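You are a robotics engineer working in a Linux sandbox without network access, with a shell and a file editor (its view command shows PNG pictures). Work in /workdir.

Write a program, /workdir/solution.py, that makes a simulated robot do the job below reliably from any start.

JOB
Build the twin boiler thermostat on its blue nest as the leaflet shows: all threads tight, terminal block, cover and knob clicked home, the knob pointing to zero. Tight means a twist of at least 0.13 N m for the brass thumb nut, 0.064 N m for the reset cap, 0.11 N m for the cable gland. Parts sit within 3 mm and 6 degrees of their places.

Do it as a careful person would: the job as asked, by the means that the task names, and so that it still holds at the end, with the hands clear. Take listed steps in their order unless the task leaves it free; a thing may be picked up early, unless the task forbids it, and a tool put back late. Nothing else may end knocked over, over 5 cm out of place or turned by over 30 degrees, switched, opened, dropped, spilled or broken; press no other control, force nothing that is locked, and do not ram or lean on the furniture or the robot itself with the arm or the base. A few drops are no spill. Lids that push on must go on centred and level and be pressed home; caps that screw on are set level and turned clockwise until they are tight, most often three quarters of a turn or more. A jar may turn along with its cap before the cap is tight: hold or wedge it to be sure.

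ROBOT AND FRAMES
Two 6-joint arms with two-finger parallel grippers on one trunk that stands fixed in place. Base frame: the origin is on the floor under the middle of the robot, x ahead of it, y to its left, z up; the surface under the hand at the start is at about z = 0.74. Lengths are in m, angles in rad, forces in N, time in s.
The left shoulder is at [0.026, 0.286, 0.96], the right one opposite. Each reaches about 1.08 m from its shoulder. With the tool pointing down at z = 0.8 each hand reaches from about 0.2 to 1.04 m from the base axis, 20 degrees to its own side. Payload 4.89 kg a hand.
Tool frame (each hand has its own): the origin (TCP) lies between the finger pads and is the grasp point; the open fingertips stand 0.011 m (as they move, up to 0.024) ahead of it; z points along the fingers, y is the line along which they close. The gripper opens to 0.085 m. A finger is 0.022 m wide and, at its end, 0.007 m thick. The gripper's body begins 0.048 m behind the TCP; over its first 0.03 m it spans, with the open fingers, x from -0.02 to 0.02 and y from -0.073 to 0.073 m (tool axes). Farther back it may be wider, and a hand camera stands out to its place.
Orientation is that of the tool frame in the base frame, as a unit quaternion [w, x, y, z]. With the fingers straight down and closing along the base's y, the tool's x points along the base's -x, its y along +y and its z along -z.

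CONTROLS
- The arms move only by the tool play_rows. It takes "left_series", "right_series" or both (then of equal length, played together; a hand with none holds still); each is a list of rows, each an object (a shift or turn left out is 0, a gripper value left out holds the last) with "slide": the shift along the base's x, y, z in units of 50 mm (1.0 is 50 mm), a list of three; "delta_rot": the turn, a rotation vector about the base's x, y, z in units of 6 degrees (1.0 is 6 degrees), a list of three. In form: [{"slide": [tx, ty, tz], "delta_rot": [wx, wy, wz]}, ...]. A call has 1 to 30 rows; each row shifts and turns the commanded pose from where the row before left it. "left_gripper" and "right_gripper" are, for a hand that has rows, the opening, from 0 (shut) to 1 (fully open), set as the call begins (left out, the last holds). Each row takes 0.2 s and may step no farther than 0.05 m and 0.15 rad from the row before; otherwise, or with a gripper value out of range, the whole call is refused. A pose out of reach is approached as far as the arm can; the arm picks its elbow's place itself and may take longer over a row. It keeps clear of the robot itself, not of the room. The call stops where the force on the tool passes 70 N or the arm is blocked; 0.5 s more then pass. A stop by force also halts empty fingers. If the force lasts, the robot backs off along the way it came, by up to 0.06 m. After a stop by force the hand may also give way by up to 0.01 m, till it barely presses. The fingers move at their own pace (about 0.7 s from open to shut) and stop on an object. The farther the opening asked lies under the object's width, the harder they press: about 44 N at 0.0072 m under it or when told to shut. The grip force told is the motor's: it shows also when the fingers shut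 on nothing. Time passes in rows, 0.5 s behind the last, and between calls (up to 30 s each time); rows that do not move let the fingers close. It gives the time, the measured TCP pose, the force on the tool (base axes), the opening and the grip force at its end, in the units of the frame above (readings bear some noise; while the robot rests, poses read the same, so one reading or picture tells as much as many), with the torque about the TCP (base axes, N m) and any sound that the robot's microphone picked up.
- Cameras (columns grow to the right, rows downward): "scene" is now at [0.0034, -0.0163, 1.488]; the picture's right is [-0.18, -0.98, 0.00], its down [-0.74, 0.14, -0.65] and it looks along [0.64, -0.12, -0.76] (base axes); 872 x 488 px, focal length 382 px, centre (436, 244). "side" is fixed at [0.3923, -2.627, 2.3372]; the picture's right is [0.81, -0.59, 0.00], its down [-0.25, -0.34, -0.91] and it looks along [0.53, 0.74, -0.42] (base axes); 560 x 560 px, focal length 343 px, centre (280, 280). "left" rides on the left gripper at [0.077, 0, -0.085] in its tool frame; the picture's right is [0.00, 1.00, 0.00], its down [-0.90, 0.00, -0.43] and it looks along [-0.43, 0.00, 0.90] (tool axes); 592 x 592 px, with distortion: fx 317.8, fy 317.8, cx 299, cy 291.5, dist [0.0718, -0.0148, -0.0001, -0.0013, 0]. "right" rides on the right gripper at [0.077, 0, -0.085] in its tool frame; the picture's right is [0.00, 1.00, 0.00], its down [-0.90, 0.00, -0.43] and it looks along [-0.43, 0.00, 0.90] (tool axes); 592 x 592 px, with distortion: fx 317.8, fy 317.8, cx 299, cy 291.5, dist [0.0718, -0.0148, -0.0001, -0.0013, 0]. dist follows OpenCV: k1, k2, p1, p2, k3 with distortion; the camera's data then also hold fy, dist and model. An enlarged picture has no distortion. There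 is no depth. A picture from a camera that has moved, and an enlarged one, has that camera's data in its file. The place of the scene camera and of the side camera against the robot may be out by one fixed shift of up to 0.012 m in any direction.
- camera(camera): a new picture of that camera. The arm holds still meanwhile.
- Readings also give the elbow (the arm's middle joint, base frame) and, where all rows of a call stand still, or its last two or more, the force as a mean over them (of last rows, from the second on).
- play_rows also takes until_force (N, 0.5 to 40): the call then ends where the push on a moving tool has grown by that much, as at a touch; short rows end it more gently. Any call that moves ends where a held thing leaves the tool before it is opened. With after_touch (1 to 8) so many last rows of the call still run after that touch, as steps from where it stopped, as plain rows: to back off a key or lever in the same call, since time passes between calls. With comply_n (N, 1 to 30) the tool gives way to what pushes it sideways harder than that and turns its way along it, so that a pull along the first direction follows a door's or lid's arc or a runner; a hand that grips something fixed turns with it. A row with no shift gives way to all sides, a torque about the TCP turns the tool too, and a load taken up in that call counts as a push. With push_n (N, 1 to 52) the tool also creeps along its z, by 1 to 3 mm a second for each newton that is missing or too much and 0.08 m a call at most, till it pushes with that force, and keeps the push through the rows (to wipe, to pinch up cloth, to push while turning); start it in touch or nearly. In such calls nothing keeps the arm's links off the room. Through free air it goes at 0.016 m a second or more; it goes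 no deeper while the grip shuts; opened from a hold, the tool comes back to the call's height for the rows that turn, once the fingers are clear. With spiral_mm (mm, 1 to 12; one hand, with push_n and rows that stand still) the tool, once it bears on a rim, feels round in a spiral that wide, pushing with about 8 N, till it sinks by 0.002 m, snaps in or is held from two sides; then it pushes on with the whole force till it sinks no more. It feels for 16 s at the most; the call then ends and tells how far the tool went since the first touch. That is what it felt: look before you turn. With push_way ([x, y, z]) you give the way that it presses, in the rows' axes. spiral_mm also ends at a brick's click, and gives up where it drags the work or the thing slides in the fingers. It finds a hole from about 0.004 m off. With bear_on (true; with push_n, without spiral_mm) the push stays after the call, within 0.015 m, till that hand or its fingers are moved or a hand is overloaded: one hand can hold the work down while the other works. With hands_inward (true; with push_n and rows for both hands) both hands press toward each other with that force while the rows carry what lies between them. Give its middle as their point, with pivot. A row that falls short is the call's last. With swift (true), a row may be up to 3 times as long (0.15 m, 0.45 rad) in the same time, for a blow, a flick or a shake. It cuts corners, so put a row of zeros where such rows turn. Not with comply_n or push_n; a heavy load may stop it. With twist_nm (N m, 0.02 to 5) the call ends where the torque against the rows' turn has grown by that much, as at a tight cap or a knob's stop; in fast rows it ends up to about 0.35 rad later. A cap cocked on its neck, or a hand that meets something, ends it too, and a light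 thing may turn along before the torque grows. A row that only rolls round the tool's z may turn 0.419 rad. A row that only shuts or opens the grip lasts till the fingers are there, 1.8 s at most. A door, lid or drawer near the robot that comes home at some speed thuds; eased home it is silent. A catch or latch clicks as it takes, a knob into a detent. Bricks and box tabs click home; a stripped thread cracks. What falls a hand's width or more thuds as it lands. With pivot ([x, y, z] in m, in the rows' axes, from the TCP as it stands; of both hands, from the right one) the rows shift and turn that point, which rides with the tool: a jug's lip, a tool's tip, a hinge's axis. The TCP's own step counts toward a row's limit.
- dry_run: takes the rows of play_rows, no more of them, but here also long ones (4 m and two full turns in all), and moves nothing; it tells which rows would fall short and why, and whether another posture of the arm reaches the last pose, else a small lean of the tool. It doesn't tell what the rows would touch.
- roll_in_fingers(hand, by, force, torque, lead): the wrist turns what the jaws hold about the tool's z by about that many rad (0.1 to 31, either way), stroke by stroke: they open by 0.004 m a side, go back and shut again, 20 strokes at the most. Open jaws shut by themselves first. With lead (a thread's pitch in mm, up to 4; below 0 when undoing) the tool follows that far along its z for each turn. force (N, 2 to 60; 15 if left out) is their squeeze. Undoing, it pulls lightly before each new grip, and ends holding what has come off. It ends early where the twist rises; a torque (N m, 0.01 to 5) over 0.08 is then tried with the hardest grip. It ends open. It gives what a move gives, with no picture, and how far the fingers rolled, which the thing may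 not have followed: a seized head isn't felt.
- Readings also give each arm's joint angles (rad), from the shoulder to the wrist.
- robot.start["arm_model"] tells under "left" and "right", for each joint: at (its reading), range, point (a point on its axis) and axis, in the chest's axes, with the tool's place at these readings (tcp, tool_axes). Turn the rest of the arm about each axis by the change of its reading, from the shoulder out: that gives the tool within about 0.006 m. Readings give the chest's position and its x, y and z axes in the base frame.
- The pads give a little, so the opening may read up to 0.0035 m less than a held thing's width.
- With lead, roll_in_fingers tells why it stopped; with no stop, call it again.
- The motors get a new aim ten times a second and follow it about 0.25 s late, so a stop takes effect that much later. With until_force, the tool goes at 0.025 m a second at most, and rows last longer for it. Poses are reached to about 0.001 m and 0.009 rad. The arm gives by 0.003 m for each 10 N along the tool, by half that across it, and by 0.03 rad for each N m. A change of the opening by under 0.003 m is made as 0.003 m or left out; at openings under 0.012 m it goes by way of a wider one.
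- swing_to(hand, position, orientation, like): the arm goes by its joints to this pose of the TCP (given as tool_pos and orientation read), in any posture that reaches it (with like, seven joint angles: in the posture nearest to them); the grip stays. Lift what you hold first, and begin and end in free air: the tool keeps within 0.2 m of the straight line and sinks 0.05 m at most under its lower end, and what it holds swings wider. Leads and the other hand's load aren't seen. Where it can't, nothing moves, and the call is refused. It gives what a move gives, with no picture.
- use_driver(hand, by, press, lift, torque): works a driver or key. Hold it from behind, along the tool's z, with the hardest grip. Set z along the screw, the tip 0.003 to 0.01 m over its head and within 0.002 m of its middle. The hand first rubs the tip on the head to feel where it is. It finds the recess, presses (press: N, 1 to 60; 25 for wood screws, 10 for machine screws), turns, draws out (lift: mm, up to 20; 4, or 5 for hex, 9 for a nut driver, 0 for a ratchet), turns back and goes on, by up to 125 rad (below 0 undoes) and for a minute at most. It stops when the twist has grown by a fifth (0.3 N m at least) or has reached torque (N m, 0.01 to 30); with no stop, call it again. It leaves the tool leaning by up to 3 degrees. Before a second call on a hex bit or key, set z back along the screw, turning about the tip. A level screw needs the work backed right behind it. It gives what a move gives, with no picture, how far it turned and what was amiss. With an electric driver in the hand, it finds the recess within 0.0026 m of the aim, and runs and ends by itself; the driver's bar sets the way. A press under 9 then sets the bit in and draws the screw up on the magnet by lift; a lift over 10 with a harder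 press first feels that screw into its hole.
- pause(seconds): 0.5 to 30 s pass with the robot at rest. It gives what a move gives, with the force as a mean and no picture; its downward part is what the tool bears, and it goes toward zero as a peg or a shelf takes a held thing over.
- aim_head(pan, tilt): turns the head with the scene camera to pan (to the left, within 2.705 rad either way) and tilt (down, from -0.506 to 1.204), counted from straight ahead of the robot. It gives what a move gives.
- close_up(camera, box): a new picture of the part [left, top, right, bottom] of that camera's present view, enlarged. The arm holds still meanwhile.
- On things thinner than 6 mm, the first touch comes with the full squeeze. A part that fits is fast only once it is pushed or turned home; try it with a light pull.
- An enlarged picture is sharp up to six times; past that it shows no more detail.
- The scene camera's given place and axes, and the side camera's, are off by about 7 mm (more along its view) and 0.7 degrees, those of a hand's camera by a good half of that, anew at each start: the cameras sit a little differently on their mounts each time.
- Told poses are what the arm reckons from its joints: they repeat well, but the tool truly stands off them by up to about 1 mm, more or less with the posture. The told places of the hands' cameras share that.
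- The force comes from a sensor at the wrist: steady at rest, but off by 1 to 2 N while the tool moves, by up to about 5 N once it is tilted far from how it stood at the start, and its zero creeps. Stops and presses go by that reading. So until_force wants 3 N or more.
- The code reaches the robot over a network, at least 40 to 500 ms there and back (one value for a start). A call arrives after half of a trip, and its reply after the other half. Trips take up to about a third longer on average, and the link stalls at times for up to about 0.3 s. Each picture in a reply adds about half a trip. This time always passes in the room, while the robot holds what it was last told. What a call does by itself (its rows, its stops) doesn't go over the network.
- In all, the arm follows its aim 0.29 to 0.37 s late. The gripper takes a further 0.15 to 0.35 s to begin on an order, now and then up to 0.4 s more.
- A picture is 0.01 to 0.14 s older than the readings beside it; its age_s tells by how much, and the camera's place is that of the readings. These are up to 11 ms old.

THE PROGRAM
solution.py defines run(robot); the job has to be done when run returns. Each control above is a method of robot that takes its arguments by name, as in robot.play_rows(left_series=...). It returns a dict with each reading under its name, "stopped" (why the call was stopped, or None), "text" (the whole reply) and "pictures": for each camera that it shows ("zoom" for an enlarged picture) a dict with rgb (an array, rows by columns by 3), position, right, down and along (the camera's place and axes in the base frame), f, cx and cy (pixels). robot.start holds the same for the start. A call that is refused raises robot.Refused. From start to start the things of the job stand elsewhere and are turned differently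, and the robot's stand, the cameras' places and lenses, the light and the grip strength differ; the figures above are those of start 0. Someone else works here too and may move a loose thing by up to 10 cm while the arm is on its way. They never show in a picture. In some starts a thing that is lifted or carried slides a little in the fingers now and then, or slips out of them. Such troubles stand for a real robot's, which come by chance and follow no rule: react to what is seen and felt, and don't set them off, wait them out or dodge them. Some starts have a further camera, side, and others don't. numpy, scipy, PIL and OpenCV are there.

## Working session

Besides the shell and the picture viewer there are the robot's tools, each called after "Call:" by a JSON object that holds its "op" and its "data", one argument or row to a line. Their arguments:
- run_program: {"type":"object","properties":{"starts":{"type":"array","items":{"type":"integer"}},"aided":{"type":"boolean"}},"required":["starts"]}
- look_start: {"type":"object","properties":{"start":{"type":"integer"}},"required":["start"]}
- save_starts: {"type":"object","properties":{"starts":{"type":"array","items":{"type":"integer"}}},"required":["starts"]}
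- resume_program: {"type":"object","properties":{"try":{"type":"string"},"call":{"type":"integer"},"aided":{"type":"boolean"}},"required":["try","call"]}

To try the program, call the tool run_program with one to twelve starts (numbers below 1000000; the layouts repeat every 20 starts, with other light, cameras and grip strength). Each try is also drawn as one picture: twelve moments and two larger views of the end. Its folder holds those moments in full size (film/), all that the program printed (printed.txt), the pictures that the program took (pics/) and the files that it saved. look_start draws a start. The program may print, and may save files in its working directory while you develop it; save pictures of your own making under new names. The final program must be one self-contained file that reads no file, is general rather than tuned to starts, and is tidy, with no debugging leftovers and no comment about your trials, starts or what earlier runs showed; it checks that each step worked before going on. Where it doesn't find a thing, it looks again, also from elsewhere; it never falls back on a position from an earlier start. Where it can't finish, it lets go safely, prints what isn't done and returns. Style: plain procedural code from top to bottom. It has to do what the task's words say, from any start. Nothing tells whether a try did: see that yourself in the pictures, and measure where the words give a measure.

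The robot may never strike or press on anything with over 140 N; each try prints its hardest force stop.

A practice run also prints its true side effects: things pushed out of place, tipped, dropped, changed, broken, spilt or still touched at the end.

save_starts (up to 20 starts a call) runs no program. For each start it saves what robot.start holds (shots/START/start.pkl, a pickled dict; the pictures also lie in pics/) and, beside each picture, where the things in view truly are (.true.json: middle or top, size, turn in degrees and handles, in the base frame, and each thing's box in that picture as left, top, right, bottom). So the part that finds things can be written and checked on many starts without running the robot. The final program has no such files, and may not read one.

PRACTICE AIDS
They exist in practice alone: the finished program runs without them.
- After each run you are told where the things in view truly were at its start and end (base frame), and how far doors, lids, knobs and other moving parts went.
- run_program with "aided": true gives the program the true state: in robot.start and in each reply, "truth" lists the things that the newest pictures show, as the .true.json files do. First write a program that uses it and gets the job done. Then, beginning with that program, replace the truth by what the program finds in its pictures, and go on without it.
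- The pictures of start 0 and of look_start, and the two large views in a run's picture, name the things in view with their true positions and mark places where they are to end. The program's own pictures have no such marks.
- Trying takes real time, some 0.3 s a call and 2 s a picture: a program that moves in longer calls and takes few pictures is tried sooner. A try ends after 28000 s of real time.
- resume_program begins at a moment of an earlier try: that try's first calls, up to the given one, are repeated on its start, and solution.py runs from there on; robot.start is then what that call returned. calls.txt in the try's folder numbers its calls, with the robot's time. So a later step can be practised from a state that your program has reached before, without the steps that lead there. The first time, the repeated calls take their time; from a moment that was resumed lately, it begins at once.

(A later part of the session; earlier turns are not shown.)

```bash
cd /workdir; cat src/60_plan.py src/65_look.py
```

```text
# ---------------------------------------------------------------- choosing grasps and places to put things down

FIELD_LOW, FIELD_STEP, FIELD_SIZE = np.array([-76.0, 0.0, -170.0]), np.array([1.0, 0.5, 1.0]), np.array([194, 184, 208])
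ROOMY = 10.0


def padded_boxes(gap, closed):
    """The gripper's boxes, with a safety margin around all but the fingers."""
    boxes = gripper_boxes(gap, closed)
    boxes[2:] += [-2, 2, -2, 2, -2, 2]
    return boxes


@lru_cache(maxsize=4)
def gripper_field(gap, closed):
    """Distances, in tenths of a millimetre, from all that the gripper sweeps as it comes in along its z and closes."""
    grid = [low + step * np.arange(size) for low, step, size in zip(FIELD_LOW, FIELD_STEP, FIELD_SIZE)]
    field = np.full(FIELD_SIZE, 10 * ROOMY, np.int8)
    for x0, x1, y0, y1, _, z1 in padded_boxes(gap, closed):
        x, y, z = (np.clip(10 * np.maximum(low - values, values - high), -50, 10 * ROOMY).astype(np.int8)
                   for values, low, high in zip(grid, (x0, y0, -1000), (x1, y1, z1)))
        np.minimum(field, np.maximum(np.maximum(x[:, None, None], y[:, None]), z), out=field)
    return field


def room_for_gripper(tools, gap, closed, points):
    """For each tool pose, how far (mm) the gripper stays from these points on its way in."""
    field, room = gripper_field(gap, closed), np.full(len(tools), ROOMY)
    if not len(points):
        return room
    scale, points = (1 / (MM * FIELD_STEP)), np.column_stack([points, np.ones(len(points))]).T.astype(np.float32)
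    for first in range(0, len(tools), 100):
        local = (np.linalg.inv(tools[first:first + 100])[:, :3] * scale[:, None]).astype(np.float32) @ points
        np.abs(local[:, 1], out=local[:, 1])
        x, y, z = (np.clip(local[:, i] + np.float32(0.5 - FIELD_LOW[i] / FIELD_STEP[i]), 0, FIELD_SIZE[i] - 1).astype(np.int32)
                   for i in range(3))
        room[first:first + 100] = field.take((x * FIELD_SIZE[1] + y) * FIELD_SIZE[2] + z).min(axis=1) / 10
    return room


def room_over_table(tools, gap, closed):
    """For each tool pose, how far (mm) the gripper stays above the bench."""
    boxes, up = padded_boxes(gap, closed), tools[:, 2, None, :3]
    lowest = np.minimum(up[..., 0] * boxes[:, 0], up[..., 0] * boxes[:, 1]) - np.abs(up[..., 1]) * boxes[:, 3] + up[..., 2] * boxes[:, 5]
    return (tools[:, 2, 3] - cell.table) / MM + lowest.min(axis=1)


def points_near(things, place, reach):
    """Surface points of these things within reach of a place, thinned out with the distance."""
    points = np.concatenate([np.zeros((0, 3))] + [apply(pose, model.cloud) for model, pose in things])
    distance = np.linalg.norm(points - place, axis=1)
    points, size = points[distance < reach], np.where(distance < 0.06, 1.5 * MM, 5 * MM)[distance < reach]
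    points, size = points[np.argsort(-points[:, 2])], size[np.argsort(-points[:, 2])]
    cells = (points / size[:, None] + 2000).astype(np.int64) @ [1, 2 ** 14, 2 ** 28]
    return points[np.unique(cells, return_index=True)[1]]


def pinch_grasps(kind, spot):
    """Tool poses that take a part by one of its pinches, in the part's frame: (pose, cost, whether from straight above)."""
    found = []
    for tilt, roll, aim in product(np.radians(np.arange(-180, 180, 15)), (0,) if kind.round else (0, np.pi), spot.aims):
        rot = turn([0, tilt, 0]) @ DOWN @ turn([0, 0, roll])
        middle = np.array([aim, 0, spot.patch[:, 2].mean()])
        local = (spot.patch - middle) @ rot
        square = abs(np.sin(2 * tilt)) < 0.01
        depths = (3.5, 4.5, 5.5, 6.5, 8, 10, 13, 17, 22, 28) if square else (4.5, 6.5, 9, 13, 18, 26)
        for side in (0,) if square or spot.width > 50 else (0, -6, 6):
            under = local[np.abs(local[:, 0] - side) < 10.1]
            for depth in (12, 20) if spot.width > 50 else depths:
                tip = under[:, 2].min() + depth
                pressed = under[under[:, 2] < tip - 0.4]
                if tip < under[:, 2].max() + 8:
                    pose = spot.place @ frame(rot, (middle + rot @ [side, 0, tip - fingertip(spot.width)]) * MM)
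                    lever = np.linalg.norm(apply(spot.place, (middle + rot @ pressed.mean(axis=0)) * MM)[:2]) / MM
                    hold = 8 / min(depth, 20) + 5 / np.clip(np.linalg.norm(np.ptp(pressed, axis=0)), 1, 20)
                    found.append((pose, hold + lever / 25 + abs(side) / 15, pose[2, 2] < -0.999))
    return found


def grasps_of(kind):
    """All grasps of a kind of part in which the gripper touches it with the pads alone."""
    if kind.grasps is None:
        rows = []
        for spot in kind.pinches:
            grasps = pinch_grasps(kind, spot)
            room = room_for_gripper(np.array([g[0] for g in grasps]), spot.width + 6, spot.width + 3, kind.model.cloud)
            rows += [(*grasp, spot.width) for grasp, free in zip(grasps, room) if free >= 0.9]
        kind.grasps = SimpleNamespace(**dict(zip(('poses', 'costs', 'from_above', 'widths'), map(np.array, zip(*rows)))))
    return kind.grasps


def levelled(kind, pose):
    """The same pose, with a round part rolled so that its y lies level, or along the nest's if it stands upright."""
    if not kind.round:
        return pose
    axis = pose[:3, 2]
    y = unit(np.cross(UP, axis)) if abs(axis[2]) < 0.99 else unit(np.cross(axis, cell.nest[:3, 0]))
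    return frame(np.column_stack([np.cross(y, axis), y, axis]), pose[:3, 3])


def stop_at(pose, base=None, seat=False):
    """A place for a part; base names the fixture that it is to go into or onto there."""
    return SimpleNamespace(pose=pose, base=base, seat=seat, tools=None, costs=None)


def base_things(name):
    """A fixture and the parts that are built onto it."""
    built = [(part.kind.model, part.pose) for part in cell.parts if part.seated and name == 'nest']
    return [cell.fixtures[name], *built] if name else []


def on_nest(part, height=0.0):
    """Whether a loose part lies on the nest or close up to it, reaching higher than height."""
    points = apply(inverse(cell.nest) @ part.pose, part.kind.model.cloud)
    return np.any((np.abs(points[:, 0]) < 0.112) & (np.abs(points[:, 1]) < 0.046) & (points[:, 2] > height))


def rate_stop(kind, grasps, stop, things, maps):
    """Note at a stop, for each hand, grasp and turn of the part, the tool's pose and what it costs to be there."""
    stop.tools = (levelled(kind, stop.pose) @ kind.turns)[None] @ grasps.poses[:, None]
    stop.costs = np.full((2, *stop.tools.shape[:2]), np.inf)
    points = points_near(things, apply(stop.pose, kind.model.middle), 0.19 + kind.model.radius)
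    for width in np.unique(grasps.widths):
        wanted = (grasps.widths == width) & (grasps.from_above | (not stop.seat))
        i, j = np.nonzero(wanted[:, None] & (stop.tools[..., 2, 2] < -0.45))
        room = room_over_table(stop.tools[i, j], width + 6, width + 3)
        i, j, room = i[room > 1], j[room > 1], room[room > 1]
        tools, costs = stop.tools[i, j], []
        for hand in SIDE:
            joints, able, balls = posture(hand, tools)
            able &= posture(hand, tools + frame(np.zeros((3, 3)), 0.1 * UP) - frame(np.zeros((3, 3))))[1]
            able &= np.all(balls[..., 2] > maps[1][grid_index(balls)] + ARM_RADIUS + 0.01, axis=1)
            strain = 0.06 * joints[:, 5] ** 2 + 0.3 / np.maximum(joints[:, 2], 0.1) + 2 * np.maximum(joints[:, 2] - 2.3, 0)
            costs.append(np.where(able, strain + 3 * (1 + tools[:, 2, 2]) + 0.1 * (hand != cell.working), np.inf))
        tried = np.isfinite(costs).any(axis=0)
        room[tried] = np.minimum(room[tried], room_for_gripper(tools[tried], width + 6, width + 3, points))
        stop.costs[:, i, j] = np.array(costs) + np.where(room >= 1, 1.5 / np.clip(room, 1, 7), np.inf)


def part_passes(model, pose, way, things, margin):
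    """Whether a part can go from this pose along way, for 0.12 m, without coming nearer to these things than margin."""
    points = points_near(things, apply(pose, model.middle) + 0.06 * way, model.radius + 0.07)
    moved = np.concatenate([points - way * k for k in np.arange(0.003, 0.12, 0.006)])
    return not len(points) or clearance(model, apply(inverse(pose), moved), margin + MM).min() > margin


def way_out(kind, stop, tool_pose, width, others, leaving):
    """A direction in which the gripper can take the part away from a stop (or, turned about, bring it there), or None."""
    back, points = -tool_pose[:3, 2], points_near(others, tool_pose[:3, 3], 0.25)
    flat = unit(back * [1, 1, 0])
    around = [thing for thing in others if not any(thing[1] is pose for _, pose in base_things(stop.base))]
    for way in [UP] + ([back, unit(flat + 0.3 * UP)] if leaving and back[2] < 0.98 else []):
        swept = np.array([shifted(tool_pose, way * k) for k in np.arange(0.004, 0.12, 0.006)])
        if room_for_gripper(swept, width + 6, width + 3, points).min() > 0.5 \
                and part_passes(kind.model, stop.pose, way, around, -1.2 * MM if leaving else 1.5 * MM):
            return way
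    return None


def free_spots(things, count=7):
    """Places on the bench that lie far from everything, in the order of their room."""
    x, y = np.meshgrid(np.arange(-0.46, 0.461, 0.01), np.arange(-0.13, 0.221, 0.01))
    places = apply(cell.nest, np.column_stack([x.ravel(), y.ravel(), 0 * x.ravel()]))
    heights = skylines(things, 0)[0]
    room = cv2.distanceTransform(np.uint8(heights < cell.table + MM), cv2.DIST_L2, 5)[grid_index(places)] * GRID
    room, spots = np.minimum(room, y.ravel() - BENCH_FRONT) - 0.05 * np.abs(x.ravel()), []
    for _ in range(count):
        spots.append(places[room.argmax()])
        room[np.linalg.norm(places - spots[-1], axis=1) < 0.13] = -1
    return spots


def resting_stops(kind, things):
    """The kind's empty holders, and poses on free spots of the bench."""
    stops = [stop_at(cell.fixtures[name][1] @ place, name) for name, place in kind.holders]
    stops = [stop for stop in stops if overlap(kind.model, stop.pose, [t for t in things if t is not cell.fixtures[stop.base]]) < 0.5 * MM]
    for spot, up in product(free_spots(things), kind.stands):
        for yaw in [0] if kind.round and up[2] == 1 else np.arange(0, 2 * np.pi, np.pi / 4):
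            rot = cell.nest[:3, :3] @ turn(UP * yaw) @ aligning(unit(up), UP)
            pose = frame(rot, spot - (rot @ kind.model.middle) * [1, 1, 0] - (kind.model.corners @ rot[2]).min() * UP)
            points = points_near(things, spot, kind.model.radius + 0.03)
            if not len(points) or clearance(kind.model, apply(inverse(pose), points), 0.012).min() > 0.01:
                stops.append(stop_at(pose))
    return stops


def cheapest_chain(kind, stops, goals):
    """The cheapest chain of moves from the first stop to one of the goals: [(from, to, hand, grasp)], and its cost."""
    best = np.array([stop.costs.min(axis=2) for stop in stops], np.float32).reshape(len(stops), -1)
    costs = np.tile(grasps_of(kind).costs, 2).astype(np.float32) + 4
    totals, chains, open_ones = np.where(np.arange(len(stops)) == 0, 0, np.inf), {0: []}, np.ones(len(stops), bool)
    while np.isfinite(totals[open_ones]).any():
        here = np.where(open_ones, totals, np.inf).argmin()
        if any(stops[here] is goal for goal in goals):
            return chains[here], totals[here]
        open_ones[here] = False
        moves = best + (best[here] + costs)
        for there in np.flatnonzero(totals[here] + moves.min(axis=1) < totals):
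            totals[there] = totals[here] + moves[there].min()
            chains[there] = chains[here] + [(stops[here], stops[there], *divmod(moves[there].argmin(), len(costs) // 2))]
    return None, np.inf


def checked_move(kind, chain, things):
    """The first move of a chain if every move's ways in and out are free; what is not free is struck off."""
    moves, grasps = [], grasps_of(kind)
    for source, target, hand, grasp in chain:
        ends = []
        for stop in (source, target):
            pose = stop.tools[grasp, stop.costs[hand, grasp].argmin()]
            way = way_out(kind, stop, pose, grasps.widths[grasp], things, stop is chain[0][0])
            if way is None:
                alike = (stop.tools[..., :3, 2] @ pose[:3, 2] > 0.995) & (stop.tools[..., :3, 0] @ pose[:3, 0] > 0.96)
                stop.costs[:, alike] = np.inf
                return None
            ends.append((pose, way))
        (take, way), (leave, _) = ends
        moves.append(SimpleNamespace(hand=list(SIDE)[hand], width=grasps.widths[grasp], take=take, way=way, leave=leave,
                                     wanted=leave @ inverse(take) @ source.pose, target=target))
    return moves[0]


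def plan_move(part, goals, things):
    """The next move that takes a part toward one of the goals, by way of other stops where need be; or None."""
    kind, grasps, maps = part.kind, grasps_of(part.kind), skylines(things, 0.005)
    stops = [stop_at(part.pose, 'nest' if on_nest(part, ON_NEST[2, 3]) else part.base), *goals]
    rate_stop(kind, grasps, stops[0], things, maps)
    for hand, pose in part.shunned:
        alike = np.abs(np.einsum('gtij,ij->gtj', stops[0].tools[..., :3, :3], pose[:3, :3])).min(axis=2) > 0.93
        stops[0].costs += 4 * alike * np.where(np.array(list(SIDE)) == hand, 1, 0.5)[:, None, None]
    if not np.isfinite(stops[0].costs).any():
        return None
    for direct in (True, False):
        stops += [] if direct else resting_stops(kind, things)
        for stop in stops:
            if stop.costs is None:
                rate_stop(kind, grasps, stop, things, maps)
        for _ in range(60):
            chain, cost = cheapest_chain(kind, stops, goals)
            if chain is None or direct and cost > 16:
                break
            move = checked_move(kind, chain, things)
            if move:
                return move
    return None


def plan_for_held(part, things):
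    """A move that puts the held part down, as it now sits between the fingers, in a holder or on the bench; or None."""
    grasps = SimpleNamespace(poses=inverse(part.in_hand)[None], widths=np.array([part.width]), from_above=np.array([True]))
    stops, maps, hand = resting_stops(part.kind, things), skylines(things, 0.005), list(SIDE).index(part.hand)
    for stop in stops:
        rate_stop(part.kind, grasps, stop, things, maps)
    stop = min(stops, key=lambda other: other.costs[hand].min(), default=None)
    if stop is None or np.isinf(stop.costs[hand].min()):
        return None
    return SimpleNamespace(wanted=stop.tools[0, stop.costs[hand, 0].argmin()] @ part.in_hand, target=stop)


# ---------------------------------------------------------------- keeping track of the parts

OUTLOOKS = {0: [(x, 20) for x in (-400, -150, 100, 350)], 90: [(x, -40) for x in (330, 0, -350)],
            180: [(x, 20) for x in (-400, -150, 100, 350)]}
UPSIDE_DOWN = np.array([np.pi, 0, 0])


def new_part(kind):
    """near: where it was last, while its pose is unknown. shunned: grasps that failed. touched: when it was last handled."""
    return SimpleNamespace(kind=kind, pose=None, base=None, seated=False, near=None, tumbled=False, shunned=[],
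                           misses=0, slides=0, jams=0, presses=0, touched=0.0)


def loose_parts():
    return [part for part in cell.parts if part.pose is not None and not part.seated]


def lose(part):
    """Give up on where a part was thought to be."""
    part.near, part.pose, part.base = apply(part.pose, part.kind.model.middle), None, None
    part.misses += 1


def refit(kind, pose, views, reach, spread, others=()):
    """As fit_pose, but a round part keeps its roll."""
    new, score = fit_pose(kind.model, pose, views, reach, spread, others)
    return (frame(aligning(pose[:3, 2], new[:3, 2]) @ pose[:3, :3], new[:3, 3]) if kind.round else new), score


def settled(kind, pose):
    """The pose set exactly on one of the part's flat sides if it stands that way on the bench, and whether it does."""
    up = max(np.eye(3), key=lambda axis: abs(axis @ pose[2, :3]))
    up = pose[:3, :3] @ up * np.sign(up @ pose[2, :3])
    on_bench = apply(pose, kind.model.corners)[:, 2].min() < cell.table + 1.8 * MM
    if not on_bench or angle(up, UP) > min(0.1, 1.2 * MM / kind.model.radius) or kind.round and abs(pose[2, 2]) < 0.9:
        return pose, False
    pivot = frame(pos=apply(pose, kind.model.middle))
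    pose = pivot @ frame(aligning(up, UP)) @ inverse(pivot) @ pose
    return shifted(pose, (cell.table - apply(pose, kind.model.corners)[:, 2].min()) * UP), True


def relocate(part, views, reach, least, flips=()):
    """Fit a part, where it was last seen or flipped there, to new pictures. Tells whether they bear it out."""
    kind, others, fits = part.kind, obstacles(part), []
    for flip in (np.zeros(3), *flips):
        pose, flat = settled(kind, flipped(kind, part.pose, flip))
        height, tilt = 0.0001 if flat or part.base else 0.001, 0.002 if flat else 0.04
        pose, score = refit(kind, pose, views, reach, [0.003, 0.003, height, tilt, tilt, 0.08], others)
        fits.append((score - 0.06 * flip.any(), pose))
    score, pose = max(fits, key=lambda fit: fit[0])
    there = score > least and colour_score(kind.model, pose, views, others) > 0.15
    if there:
        part.pose = pose
    return there


def outlook(hand, target, distance, heading, slant=32):
    """A viewpoint onto target, with the heading against the nest's x; angles in degrees."""
    heading = np.arctan2(cell.nest[1, 0], cell.nest[0, 0]) + np.radians(heading)
    return good_viewpoint(hand, target, distance, heading, np.radians(slant))


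def nearest_hands(place):
    return sorted(SIDE, key=lambda hand: np.linalg.norm(place - arm_base(hand)) - 0.15 * (hand == cell.working))


def bench_pictures():
    """Pictures of the whole bench from three directions, new ones each time, and closer ones of the nest."""
    views, swing, cell.looks = [], (0, 35, -35, 18, -18)[cell.looks % 5], cell.looks + 1
    for hand, (heading, places) in product(SIDE, OUTLOOKS.items()):
        for x, y in places:
            poses = {other: outlook(other, (cell.nest @ at(x + swing, y))[:3, 3], 0.385, heading + swing) for other in SIDE}
            able = [other for other in list(SIDE)[::1 if x < 0 else -1] if poses[other] is not None]
            if able[:1] == [hand] and travel(hand, poses[hand], FULL_GAP):
                views += [hand_picture(hand, column, 206, 158) for column in (158, 434)]
        for model, place in (cell.fixtures['nest'], cell.fixtures['rack']):
            pose = outlook(hand, apply(place, model.middle), 0.27, heading + swing, 35)
            if pose is not None and travel(hand, pose, FULL_GAP):
                views.append(picture_of(hand, apply(place, model.corners), 0.015))
                break
    return views


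def pictures_around(place, radius):
    """Pictures of a part of the bench from three or four directions, new ones each time."""
    views, headings, cell.looks = [], [37 * cell.looks + turned for turned in (0, 90, 180, 270)], cell.looks + 1
    for hand in nearest_hands(place):
        poses = {heading: outlook(hand, place, 0.19 + 0.9 * radius, heading) for heading in headings if len(views) < 3}
        poses = [(posture(hand, pose[None])[0][0, 5], heading, pose) for heading, pose in poses.items() if pose is not None]
        for _, heading, pose in sorted(poses, key=lambda entry: entry[0]):
            if travel(hand, pose, FULL_GAP):
                views.append(picture_of(hand, [place], 1.1 * radius))
                headings.remove(heading)
    return views


def take_stock(views, low, high, wanted=None):
    """Check the loose parts that these pictures show well, and search a part of the bench for the missing ones."""
    for part in loose_parts():
        model, others = part.kind.model, obstacles(part)
        near = [view for view in views_of(model, part.pose, views)
                if len(sampled_skin(view, model, part.pose, others)[0]) > 0.2 * min(len(model.skin), 1000)]
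        if len(near) > 1 and not relocate(part, near, 3 * MM, 0.33):
            lose(part)
    for part in 2 * cell.parts:
        if part.pose is None and part is not wanted:
            fit = search(part.kind, views, low, high, obstacles())
            part.pose = fit and fit.pose


def look_for(part):
    """Look again for a part, however it lies: around where it was last, then over the whole bench."""
    fits = []
    for radius in (0.13, 0.24, None) if part.near is not None and part.misses < 4 else (None,):
        if radius:
            place = part.near * [1, 1, 0] + (cell.table + 0.02) * UP
            views, middle = pictures_around(place, radius), apply(inverse(cell.nest), place)[:2]
            low, high = np.maximum(middle - radius, WHOLE_BENCH[0]), np.minimum(middle + radius, WHOLE_BENCH[1])
        else:
            views, (low, high) = bench_pictures(), WHOLE_BENCH
        take_stock(views, low, high, part)
        for anyhow in (False, True):
            if not anyhow or part.tumbled or not any(fit.edges > 0.6 for fit in fits):
                fit = search(part.kind, views, low, high, obstacles(), anyhow)
                fits += [SimpleNamespace(pose=fit.pose, edges=fit.edges, score=fit.score - 0.05 * anyhow)] if fit else []
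        if any(fit.edges > 0.5 for fit in fits):
            break
    part.pose, part.near = max(fits, key=lambda fit: fit.score).pose if fits else None, None


def survey():
    """Find the nest, calibrate the hands' cameras on it, and find the leaflet and the parts. Tells whether that worked."""
    scene = make_view(cell.reading['pictures']['scene'], 'scene')
    nest = find_nest(scene)
    for pan in (0, 0.5, -0.5):
        if nest is None:
            travel('left', park_pose('left'))
            order('aim_head', pan=pan, tilt=0.85)
            scene = make_view(order('camera', camera='scene')['pictures']['scene'], 'scene')
            nest = find_nest(scene)
    if nest is None:
        return False
    set_nest(nest)
    cell.walls, views = [(LEAFLET_ROOM, nest), (BACK_PANEL, nest)], []
    for _ in range(3):
        views += bench_pictures()
        nests, scores = zip(*[calibrate(hand, [view for view in views if view.camera == hand]) for hand in SIDE])
        if min(scores) > 0.35:
            break
    else:
        return False
    mean = (nests[0] + nests[1]) / 2
    set_nest(frame(turn(UP * np.arctan2(mean[1, 0], mean[0, 0])), (*mean[:2, 3], cell.table)))
    for hand, seen in zip(SIDE, nests):
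        cell.offset[hand] = cell.nest[:3, 3] - seen[:3, 3]
        cell.drift[hand] = cell.drift[hand] + cell.offset[hand]
        own = [view for view in views if view.camera == hand]
        for view in own:
            view.told = shifted(view.told, cell.offset[hand])
            view.blockers = [(model, shifted(pose, cell.offset[hand])) for model, pose in view.blockers]
        balance(hand, own)
    cell.walls = [(LEAFLET, find_leaflet([*views, scene])), (BACK_PANEL, cell.nest)]
    cell.parts = [new_part(kind) for kind in KINDS.values() for name, _ in STEPS if name == kind.name]
    take_stock(views, *WHOLE_BENCH)
    return True
```

```bash
cd /workdir; cat src/70_handle.py src/80_job.py
```

```text
# ---------------------------------------------------------------- taking a part


def part_picture(hand, kind, pose, margin=6 * MM):
    return picture_of(hand, apply(pose, kind.model.corners), margin)


def picture_in_hand(part):
    """A picture of the held part, as taken in the frame of the tool."""
    view = part_picture(part.hand, part.kind, tool(part.hand) @ part.in_hand)
    return SimpleNamespace(**{**vars(view), 'told': CAMERA_MOUNT, 'blockers': [(view.blockers[0][0], np.eye(4))]})


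def traced(part, view):
    """The held part's model with the edges that this picture shows on it in place of its own, or the model if they are few."""
    model, local = part.kind.model, inverse(eye_pose(view)) @ part.in_hand
    eye, tensor = inverse(local)[:3, 3], gradients(view, 1.5)
    samples = np.concatenate([model.skin[dot(model.normals, eye - model.skin) > 0], model.points[facing_edges(model, eye)]])
    samples = apply(local, samples[unblocked(view, model, part.in_hand, samples, [])])
    if len(samples) < 20:
        return model
    strength = np.sqrt(tensor[..., 2])
    rows, columns = np.nonzero(strength > 10)
    slope = np.arctan2(tensor[rows, columns, 1], tensor[rows, columns, 0]) / 2
    uv, normals = np.column_stack([columns, rows]), np.column_stack([np.cos(slope), np.sin(slope)])
    beside = [strength[tuple(np.clip(np.round(uv + side * normals), 0, len(strength) - 1).astype(int).T[::-1])] for side in (-1, 1)]
    distance, nearest = cKDTree(pixels(view, samples)).query(uv)
    depth = samples[nearest, 2:]
    points = apply(inverse(local), np.column_stack([(uv - view.centre) / view.f, np.ones(len(uv))]) * depth)
    keep = np.flatnonzero((strength[rows, columns] >= np.maximum(*beside)) & (distance * depth[:, 0] / view.f < 0.7 * model.step)
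                          & (np.abs(apply(part.in_hand, points)[:, 1]) < (part.width / 2 - 1) * MM))
    keep = keep[::len(keep) // 600 + 1]
    if len(keep) < 60:
        return model
    return SimpleNamespace(**{
        **vars(model), 'points': points[keep], 'tangents': np.cross(UP, normals[keep] @ np.eye(2, 3)) @ local[:3, :3],
        'faces': np.tile(unit(eye - points[keep])[:, None], (1, 2, 1)), 'sharp': np.ones(len(keep), bool),
        'weights': np.full(len(keep), 0.5), 'radii': 0 * model.radii, 'templates': {}})


def holding(part):
    return -4 < finger_gap(part.hand) - part.width < 1.5


def look_in_hand(part):
    """Measure how far the held part has slid between the fingers since the last look; None if it isn't there."""
    if not holding(part):
        return None
    view, pads = picture_in_hand(part), at(z=fingertip(part.width) - 3)
    pitches = np.arange(-12, 13) * np.clip(1.5 * MM / part.kind.model.radius, 0.02, 0.06)
    poses = [pads @ frame(turn([0, pitch, 0])) @ inverse(pads) @ part.in_hand for pitch in pitches]
    shifts = np.array([(x, 0, z) for x in range(-12, 13) for z in range(-8, 15)]) * MM
    slid, slid_score = fit_pose(part.trace, ranked(part.trace, poses, [view], MM, shifts)[0], [view], 2 * MM,
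                                [0.004, 0.0005, 0.004, 0.005, 0.1, 0.01])
    pose, score = fit_pose(part.trace, part.in_hand, [view], 0.7 * MM, [0.001, 0.0005, 0.0005, 0.005, 0.02, 0.01])
    if slid_score > score + 0.04:
        pose, score = slid, slid_score
    if score < 0.33:
        return None
    slide = apart(part.kind, pose, part.in_hand)
    if slide > 0.6 * MM:
        part.in_hand = pose
        part.trace = traced(part, view)
    return slide


def clear_pose(hand, pose, way, gap, least=0.03):
    """The nearest pose along way at which the hand is above everything, or None if the arm doesn't get there."""
    poses = np.array([shifted(pose, way * k) for k in np.arange(least, 0.3, 0.005)])
    lifts = lift_needed(hand, poses, hand_points(hand, gap), skylines(obstacles(), 0.02), 0.02, cell.table + LOWEST_FLIGHT)
    good = np.flatnonzero((lifts == 0) & posture(hand, poses)[1])
    return poses[good[0]] if len(good) else None


def feel_to(hand, goal, force=6.0, step=0.005):
    """Go straight to goal unless something is met. Tells whether nothing was."""
    return move(hand, goal, step, until_force=force)


def withdraw(hand, way, distance, first=0.0):
    """Back a hand away, slowly at first unless a longer first step is given."""
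    start = tool(hand)
    steps = np.concatenate([[0.003, 0.008, 0.017], np.arange(0.03, distance, 0.02), [distance]])
    return play(hand, [shifted(start, way * k) for k in steps[(steps >= first) & (steps <= distance)]])


def close_in(part, plan, grip, views):
    """Bring the open fingers around a part, with a last look on the way, and close them. Tells whether they hold it."""
    hand, back, before = plan.hand, -plan.take[:3, 2], part.pose
    if not move(hand, shifted(before @ grip, back * 0.05), 0.025) or not feel_to(hand, shifted(before @ grip, back * 0.015)):
        return False
    last = part_picture(hand, part.kind, part.pose)
    if not relocate(part, [last], 1.4 * MM, 0.33) or not relocate(part, [*views, last], 1.4 * MM, 0.33):
        return False
    if not feel_to(hand, part.pose @ grip, step=0.004):
        return False
    set_gap(hand, 0)
    return holding(part)


def take(part, plan):
    """Look at a part, grip it as planned and lift it. Tells whether it is in the hand."""
    kind, hand, gap, back = part.kind, plan.hand, plan.width + 6, -plan.take[:3, 2]
    grip, planned, part.hand, part.width = inverse(part.pose) @ plan.take, part.pose, hand, plan.width
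    entry = clear_pose(hand, plan.take, back, gap, 0.06)
    if entry is None or not travel(hand, entry, gap):
        part.shunned.append((hand, plan.take))
        return False
    views = [part_picture(hand, kind, part.pose, 10 * MM)]
    flips = [*kind.flips[1:] * (not kind.round), *[UPSIDE_DOWN] * part.tumbled]
    if not relocate(part, views, 3 * MM, 0.35 if part.misses else 0.52, [flip for flip in flips if flip.any()]):
        lose(part)
        return False
    if apart(kind, planned, part.pose) > 3 * MM:
        return False
    if not close_in(part, plan, grip, views):
        set_gap(hand, gap)
        withdraw(hand, back, max((entry - tool(hand))[:3, 3] @ back, 0.02))
        part.shunned.append((hand, plan.take))
        lose(part)
        return False
    cell.held, part.in_hand = part, inverse(tool(hand)) @ part.pose
    part.base, part.shunned, part.misses, part.touched = None, [], 0, cell.reading['t']
    view = picture_in_hand(part)
    part.in_hand, _ = refit(kind, part.in_hand, [view], 2.5 * MM, [0.0005, 0.002, 0.0002, 0.01, 0.01, 0.05])
    part.trace = traced(part, view)
    return withdraw(hand, plan.way, 0.07 if plan.way[2] > 0.99 else 0.12)


# ---------------------------------------------------------------- making a part fast

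ROLL_LIMIT = 2.85


def wrist_roll(hand):
    return posture(hand, tool(hand)[None])[0][0, 5]


def wrist_twist(hand):
    """The torque against a clockwise turn about the tool's z."""
    return -tool(hand)[:3, 2] @ cell.reading[hand + '_wrist_torque']


def spin(hand, by, rest=0, **options):
    """Roll the tool about its z, then let it rest for so many rows. Gives the turns that it made."""
    start, before, count = tool(hand), wrist_roll(hand), int(abs(by) / 0.41) + 1
    play(hand, [start @ at(yaw=by * min(k + 1, count) / count) for k in range(count + rest)], **options)
    return (wrist_roll(hand) - before) / (2 * np.pi)


def regrip(part, roll, place):
    """Open the fingers, roll them round the part and grip it again with the tool at place. Gives the twist while open."""
    hand = part.hand
    set_gap(hand, part.width + 5.5)
    spin(hand, roll - wrist_roll(hand))
    idle = wrist_twist(hand)
    play(hand, [frame(tool(hand)[:3, :3], place)] * 3, part.width - 8)
    return idle


def tighten(part, place, least):
    """Turn the part on in small steps until the twist is well over least, unless it turns freely. Gives the highest twist."""
    idle, highest = regrip(part, min(wrist_roll(part.hand), 1.0), place), 0.0
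    for step in range(26):
        spin(part.hand, 0.06, rest=2)
        highest = max(highest, wrist_twist(part.hand) - idle)
        if highest > least + 0.045 or step > 7 and highest < 0.05:
            break
    return highest


def screw_down(part):
    """Turn the held part down its thread, stroke by stroke, and tighten it. If that fails, take it off again and say so."""
    hand, (turns, pitch, least) = part.hand, THREADS[part.kind.name]
    start, turned = tool(hand)[:3, 3], 0.0
    for _ in range(2 * turns + 2):
        turned += spin(hand, ROLL_LIMIT - wrist_roll(hand), twist_nm=0.09)
        place = start - min(turned, turns) * pitch * MM * UP
        if cell.reading['stopped'] or turned > turns:
            highest = tighten(part, place - 1.5 * MM * UP * (part.kind.name == 'nut'), least)
            if highest > 0.6 * least and turned > 0.6 * turns:
                highest = highest if highest > 1.1 * least else tighten(part, place - 2.5 * MM * UP, least)
                cell.doubts += [f'a {part.kind.name} took a twist of only {highest:.3f} N m'] * int(highest < least)
                return True
            if highest > least:
                break
        regrip(part, -ROLL_LIMIT, place)
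        if not holding(part):
            return False
    order('roll_in_fingers', hand=hand, by=-min(2 * np.pi * (turned + 1), 31), force=40, lead=-pitch)
    set_gap(hand, 0)
    return False


def clicked():
    return any('snap' in sound or 'click' in sound for sound in cell.sounds)


def press_on(part, place):
    """Press on top of a part that is not held, with the fingers shut."""
    hand, top = part.hand, part.pose[2, 3] + (71.2 * MM if part.kind.name == 'cover' else part.kind.model.high[2])
    touch = frame(tool(hand)[:3, :3], (*place[:2], top + fingertip(0) * MM))
    if travel(hand, shifted(touch, 0.03 * UP), 0) and not feel_to(hand, shifted(touch, -0.004 * UP), step=0.004):
        play(hand, [tool(hand)] * 12, push_n=50)
    withdraw(hand, UP, 0.07, 0.03)


# ---------------------------------------------------------------- putting a part down


def base_picture(hand, part, wanted):
    """A picture of what lies around the place where a part is wanted."""
    reach = 0.8 * min(part.kind.model.radius + 0.04, 0.1)
    corners = reach * np.array(list(product((-1, 1), (-1, 1), (0,)))) @ cell.nest[:3, :3].T
    return picture_of(hand, apply(wanted, part.kind.model.middle) + corners, 0.01)


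def lookout(part, wanted, things):
    """A pose above the place where the held part is wanted from which the camera sees past the part."""
    points = points_near(things, wanted[:3, 3], part.kind.model.radius + 0.03)[::20]
    for side in (0, 0.05, -0.05, 0.09, -0.09, 0.13, -0.13, 0):
        pose = clear_pose(part.hand, wanted @ inverse(part.in_hand) @ frame(pos=(0, side, 0)), UP, part.width)
        if pose is not None:
            back = inverse(pose @ part.in_hand)
            if not len(points) or hidden(part.kind.model, apply(back, points), apply(back @ pose, CAMERA_MOUNT[:3, 3])).mean() < 0.3:
                break
    return pose


def hover_height(model, pose, things):
    """How far above this pose a part is still 5 mm from the things that it goes onto."""
    points = points_near(things, apply(pose, model.middle), model.radius + 0.1)
    for height in np.arange(0.1, 0.008, -0.001):
        if clearance(model, apply(inverse(shifted(pose, height * UP)), points), 6 * MM).min(initial=1) < 5 * MM:
            return height + MM
    return 0.008


def bring(part, plan):
    """Carry the held part to just above its place and line it up. Gives the pose that it is to have there, or None."""
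    hand, wanted, things = part.hand, plan.wanted, base_things(plan.target.base)
    pose = lookout(part, wanted, things)
    if pose is None or not travel(hand, pose):
        return None
    views, height = [], hover_height(part.kind.model, wanted, things)
    for closer in (True, False):
        slide = look_in_hand(part)
        if slide is None:
            return None
        if slide > 1.5 * MM and plan.target.seat and part.slides < 2:
            part.slides += 1
            return None
        if things:
            views.append(base_picture(hand, part, wanted))
            motion, _ = fit_group(things, frame(pos=plan.wanted[:3, 3]), views, 2.5 * MM, [0.002, 0.002, 0.0001, 0.0005, 0.0005, 0.01])
            wanted = motion @ plan.wanted
        goal = shifted(wanted @ inverse(part.in_hand), height * UP)
        if closer and not (travel(hand, shifted(goal, 0.015 * UP)) and feel_to(hand, goal)):
            return None
    return wanted if move(hand, goal) else None


def height_over(part, wanted):
    return (tool(part.hand)[2, 3] - (wanted @ inverse(part.in_hand))[2, 3]) / MM


def insert(part, wanted, plan):
    """Let the held part down into its place, feeling for the way in if it catches. Tells whether it went in."""
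    hand, name = part.hand, part.kind.name if plan.target.seat else None
    proud = THREADS[name][0] * THREADS[name][1] if name in THREADS else CLICKS.get(name, 0)
    feel_to(hand, shifted(wanted @ inverse(part.in_hand), -0.007 * UP), 8 if plan.target.base else 4, 0.0035)
    if not plan.target.base or not holding(part):
        return holding(part) and height_over(part, wanted) < 6
    if height_over(part, wanted) > proud + (1.3 if name in ('bezel', 'gland') else 2.2) or part.jams:
        play(hand, [tool(hand)] * 3, push_n=10, spiral_mm=4)
    return holding(part) and height_over(part, wanted) < proud + 2.5


def let_go(part):
    """Open the fingers and draw them away from the part."""
    hand, pressing = part.hand, abs(cell.reading[part.hand + '_ft_force'][2]) > 6
    part.pose, cell.held = tool(hand) @ part.in_hand, None
    set_gap(hand, part.width + 6)
    withdraw(hand, -tool(hand)[:3, 2], 0.07, 0.03 if pressing else 0)


def stayed(part, wanted):
    """Look whether a part that was let go lies where it was wanted; if not, it counts as lost."""
    for again in (False, True):
        part.pose = wanted
        views = pictures_around(apply(wanted, part.kind.model.middle), max(part.kind.model.radius, 0.05)) if again \
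            else [part_picture(part.hand, part.kind, wanted, 10 * MM)]
        if relocate(part, views, 3 * MM, 0.33 if again else 0.45) and apart(part.kind, part.pose, wanted) < (3 + again) * MM:
            return True
    part.tumbled = True
    lose(part)
    return False


def put(part, plan):
    """Set the held part down as planned, make it fast if this is its seat, and look whether it stayed there."""
    hand, name = part.hand, part.kind.name if plan.target.seat else None
    for _ in range(2):
        wanted, cell.sounds = bring(part, plan), []
        if wanted is None:
            return False
        if insert(part, wanted, plan):
            break
        part.jams += 1
        withdraw(hand, UP, 0.03 + max(part.kind.model.high[2], 0.01))
    else:
        return False
    if name in THREADS and not screw_down(part):
        part.jams += 1
        withdraw(hand, UP, 0.05)
        return False
    if name in CLICKS:
        play(hand, [tool(hand)] * 10, push_n=35)
    let_go(part)
    part.base = plan.target.base
    if name in CLICKS and not clicked():
        press_on(part, apply(wanted, [-12 * MM * (name == 'cover'), 0, 0]))
    if not stayed(part, wanted):
        return False
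    if name in CLICKS and not clicked():
        part.presses += 1
        if part.presses < 2:
            return False
        cell.doubts.append(f'the {name} was not heard to click')
    if plan.target.seat:
        part.pose, part.seated = plan.wanted, True
    return True


def set_aside(part):
    """Free the hand of a part that could not be put where it was wanted, or note that it has fallen."""
    hand = part.hand
    set_gap(hand, 0)
    plan = holding(part) and plan_for_held(part, obstacles())
    if plan:
        put(part, plan)
    if cell.held is None:
        return
    if finger_gap(hand) > 2:
        for spot in free_spots(obstacles()):
            goal = frame(tool(hand)[:3, :3], spot)
            above = clear_pose(hand, goal, UP, part.width)
            if above is not None and travel(hand, above):
                feel_to(hand, goal, 5)
                break
    let_go(part)
    part.tumbled = True
    lose(part)


# ---------------------------------------------------------------- the job


def move_away(part, place):
    """A move that takes a part into a holder, or else onto the bench away from place; or None."""
    things = obstacles(part)
    stops = [stop for stop in resting_stops(part.kind, things) if np.linalg.norm((stop.pose[:3, 3] - place)[:2]) > 0.14]
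    for goals in ([stop for stop in stops if stop.base], [stop for stop in stops if not stop.base]):
        plan = plan_move(part, goals, things) if goals else None
        if plan:
            return plan
    return None


def next_move(parts, seat):
    """The part to move next, and how: first what lies on the nest, then one of these parts, else what hems them in."""
    for other in loose_parts():
        plan = not any(other is part for part in parts[:1]) and on_nest(other) and move_away(other, cell.nest[:3, 3])
        if plan:
            return other, plan
    for part in parts:
        plan = plan_move(part, [stop_at(seat, 'nest', True)], obstacles(part))
        if plan:
            return part, plan
    points = apply(parts[0].pose, parts[0].kind.model.cloud[::5])
    others = [other for other in loose_parts() if other is not parts[0]]
    gaps = [clearance(other.kind.model, apply(inverse(other.pose), points), 0.07).min() for other in others]
    for i in np.argsort(gaps)[:np.sum(np.array(gaps) < 0.07)]:
        plan = move_away(others[i], points.mean(axis=0))
        if plan:
            return others[i], plan
    return None, None


def build_in(kind, seat):
    """Do one step of the leaflet. Tells whether a part of this kind now sits in that seat."""
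    wanted, searches = [part for part in cell.parts if part.kind is kind and not part.seated], 0
    for _ in range(20):
        for part in cell.parts:
            if part.pose is None and part.near is not None:
                look_for(part)
        parts = sorted([part for part in wanted if part.pose is not None], key=lambda part: (part.base is None, -part.touched))
        part, plan = next_move(parts, seat) if parts else (None, None)
        if plan is None:
            searches += 1
            if searches > 3:
                return False
            if parts:
                lose(parts[0])
            look_for((parts or wanted)[0])
        elif take(part, plan) and put(part, plan) and part.seated:
            return True
        if cell.held is not None:
            set_aside(cell.held)
    return False


def run(robot):
    cell.robot, cell.reading, done = robot, dict(robot.start), 0
    try:
        if not survey():
            print('The nest was not found.')
        while cell.parts and done < len(STEPS) and build_in(KINDS[STEPS[done][0]], cell.nest @ ON_NEST @ STEPS[done][1]):
            done += 1
    except robot.Refused as refusal:
        print('The robot refused a call:', refusal)
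        if cell.held is not None:
            set_aside(cell.held)
    travel(cell.working, park_pose(cell.working))
    if done < len(STEPS):
        print('Not done:', ', '.join(name for name, _ in STEPS[done:]))
    for doubt in cell.doubts:
        print('Not sure to be done:', doubt)
    if done == len(STEPS) and not cell.doubts:
        print('The thermostat is built.')
```

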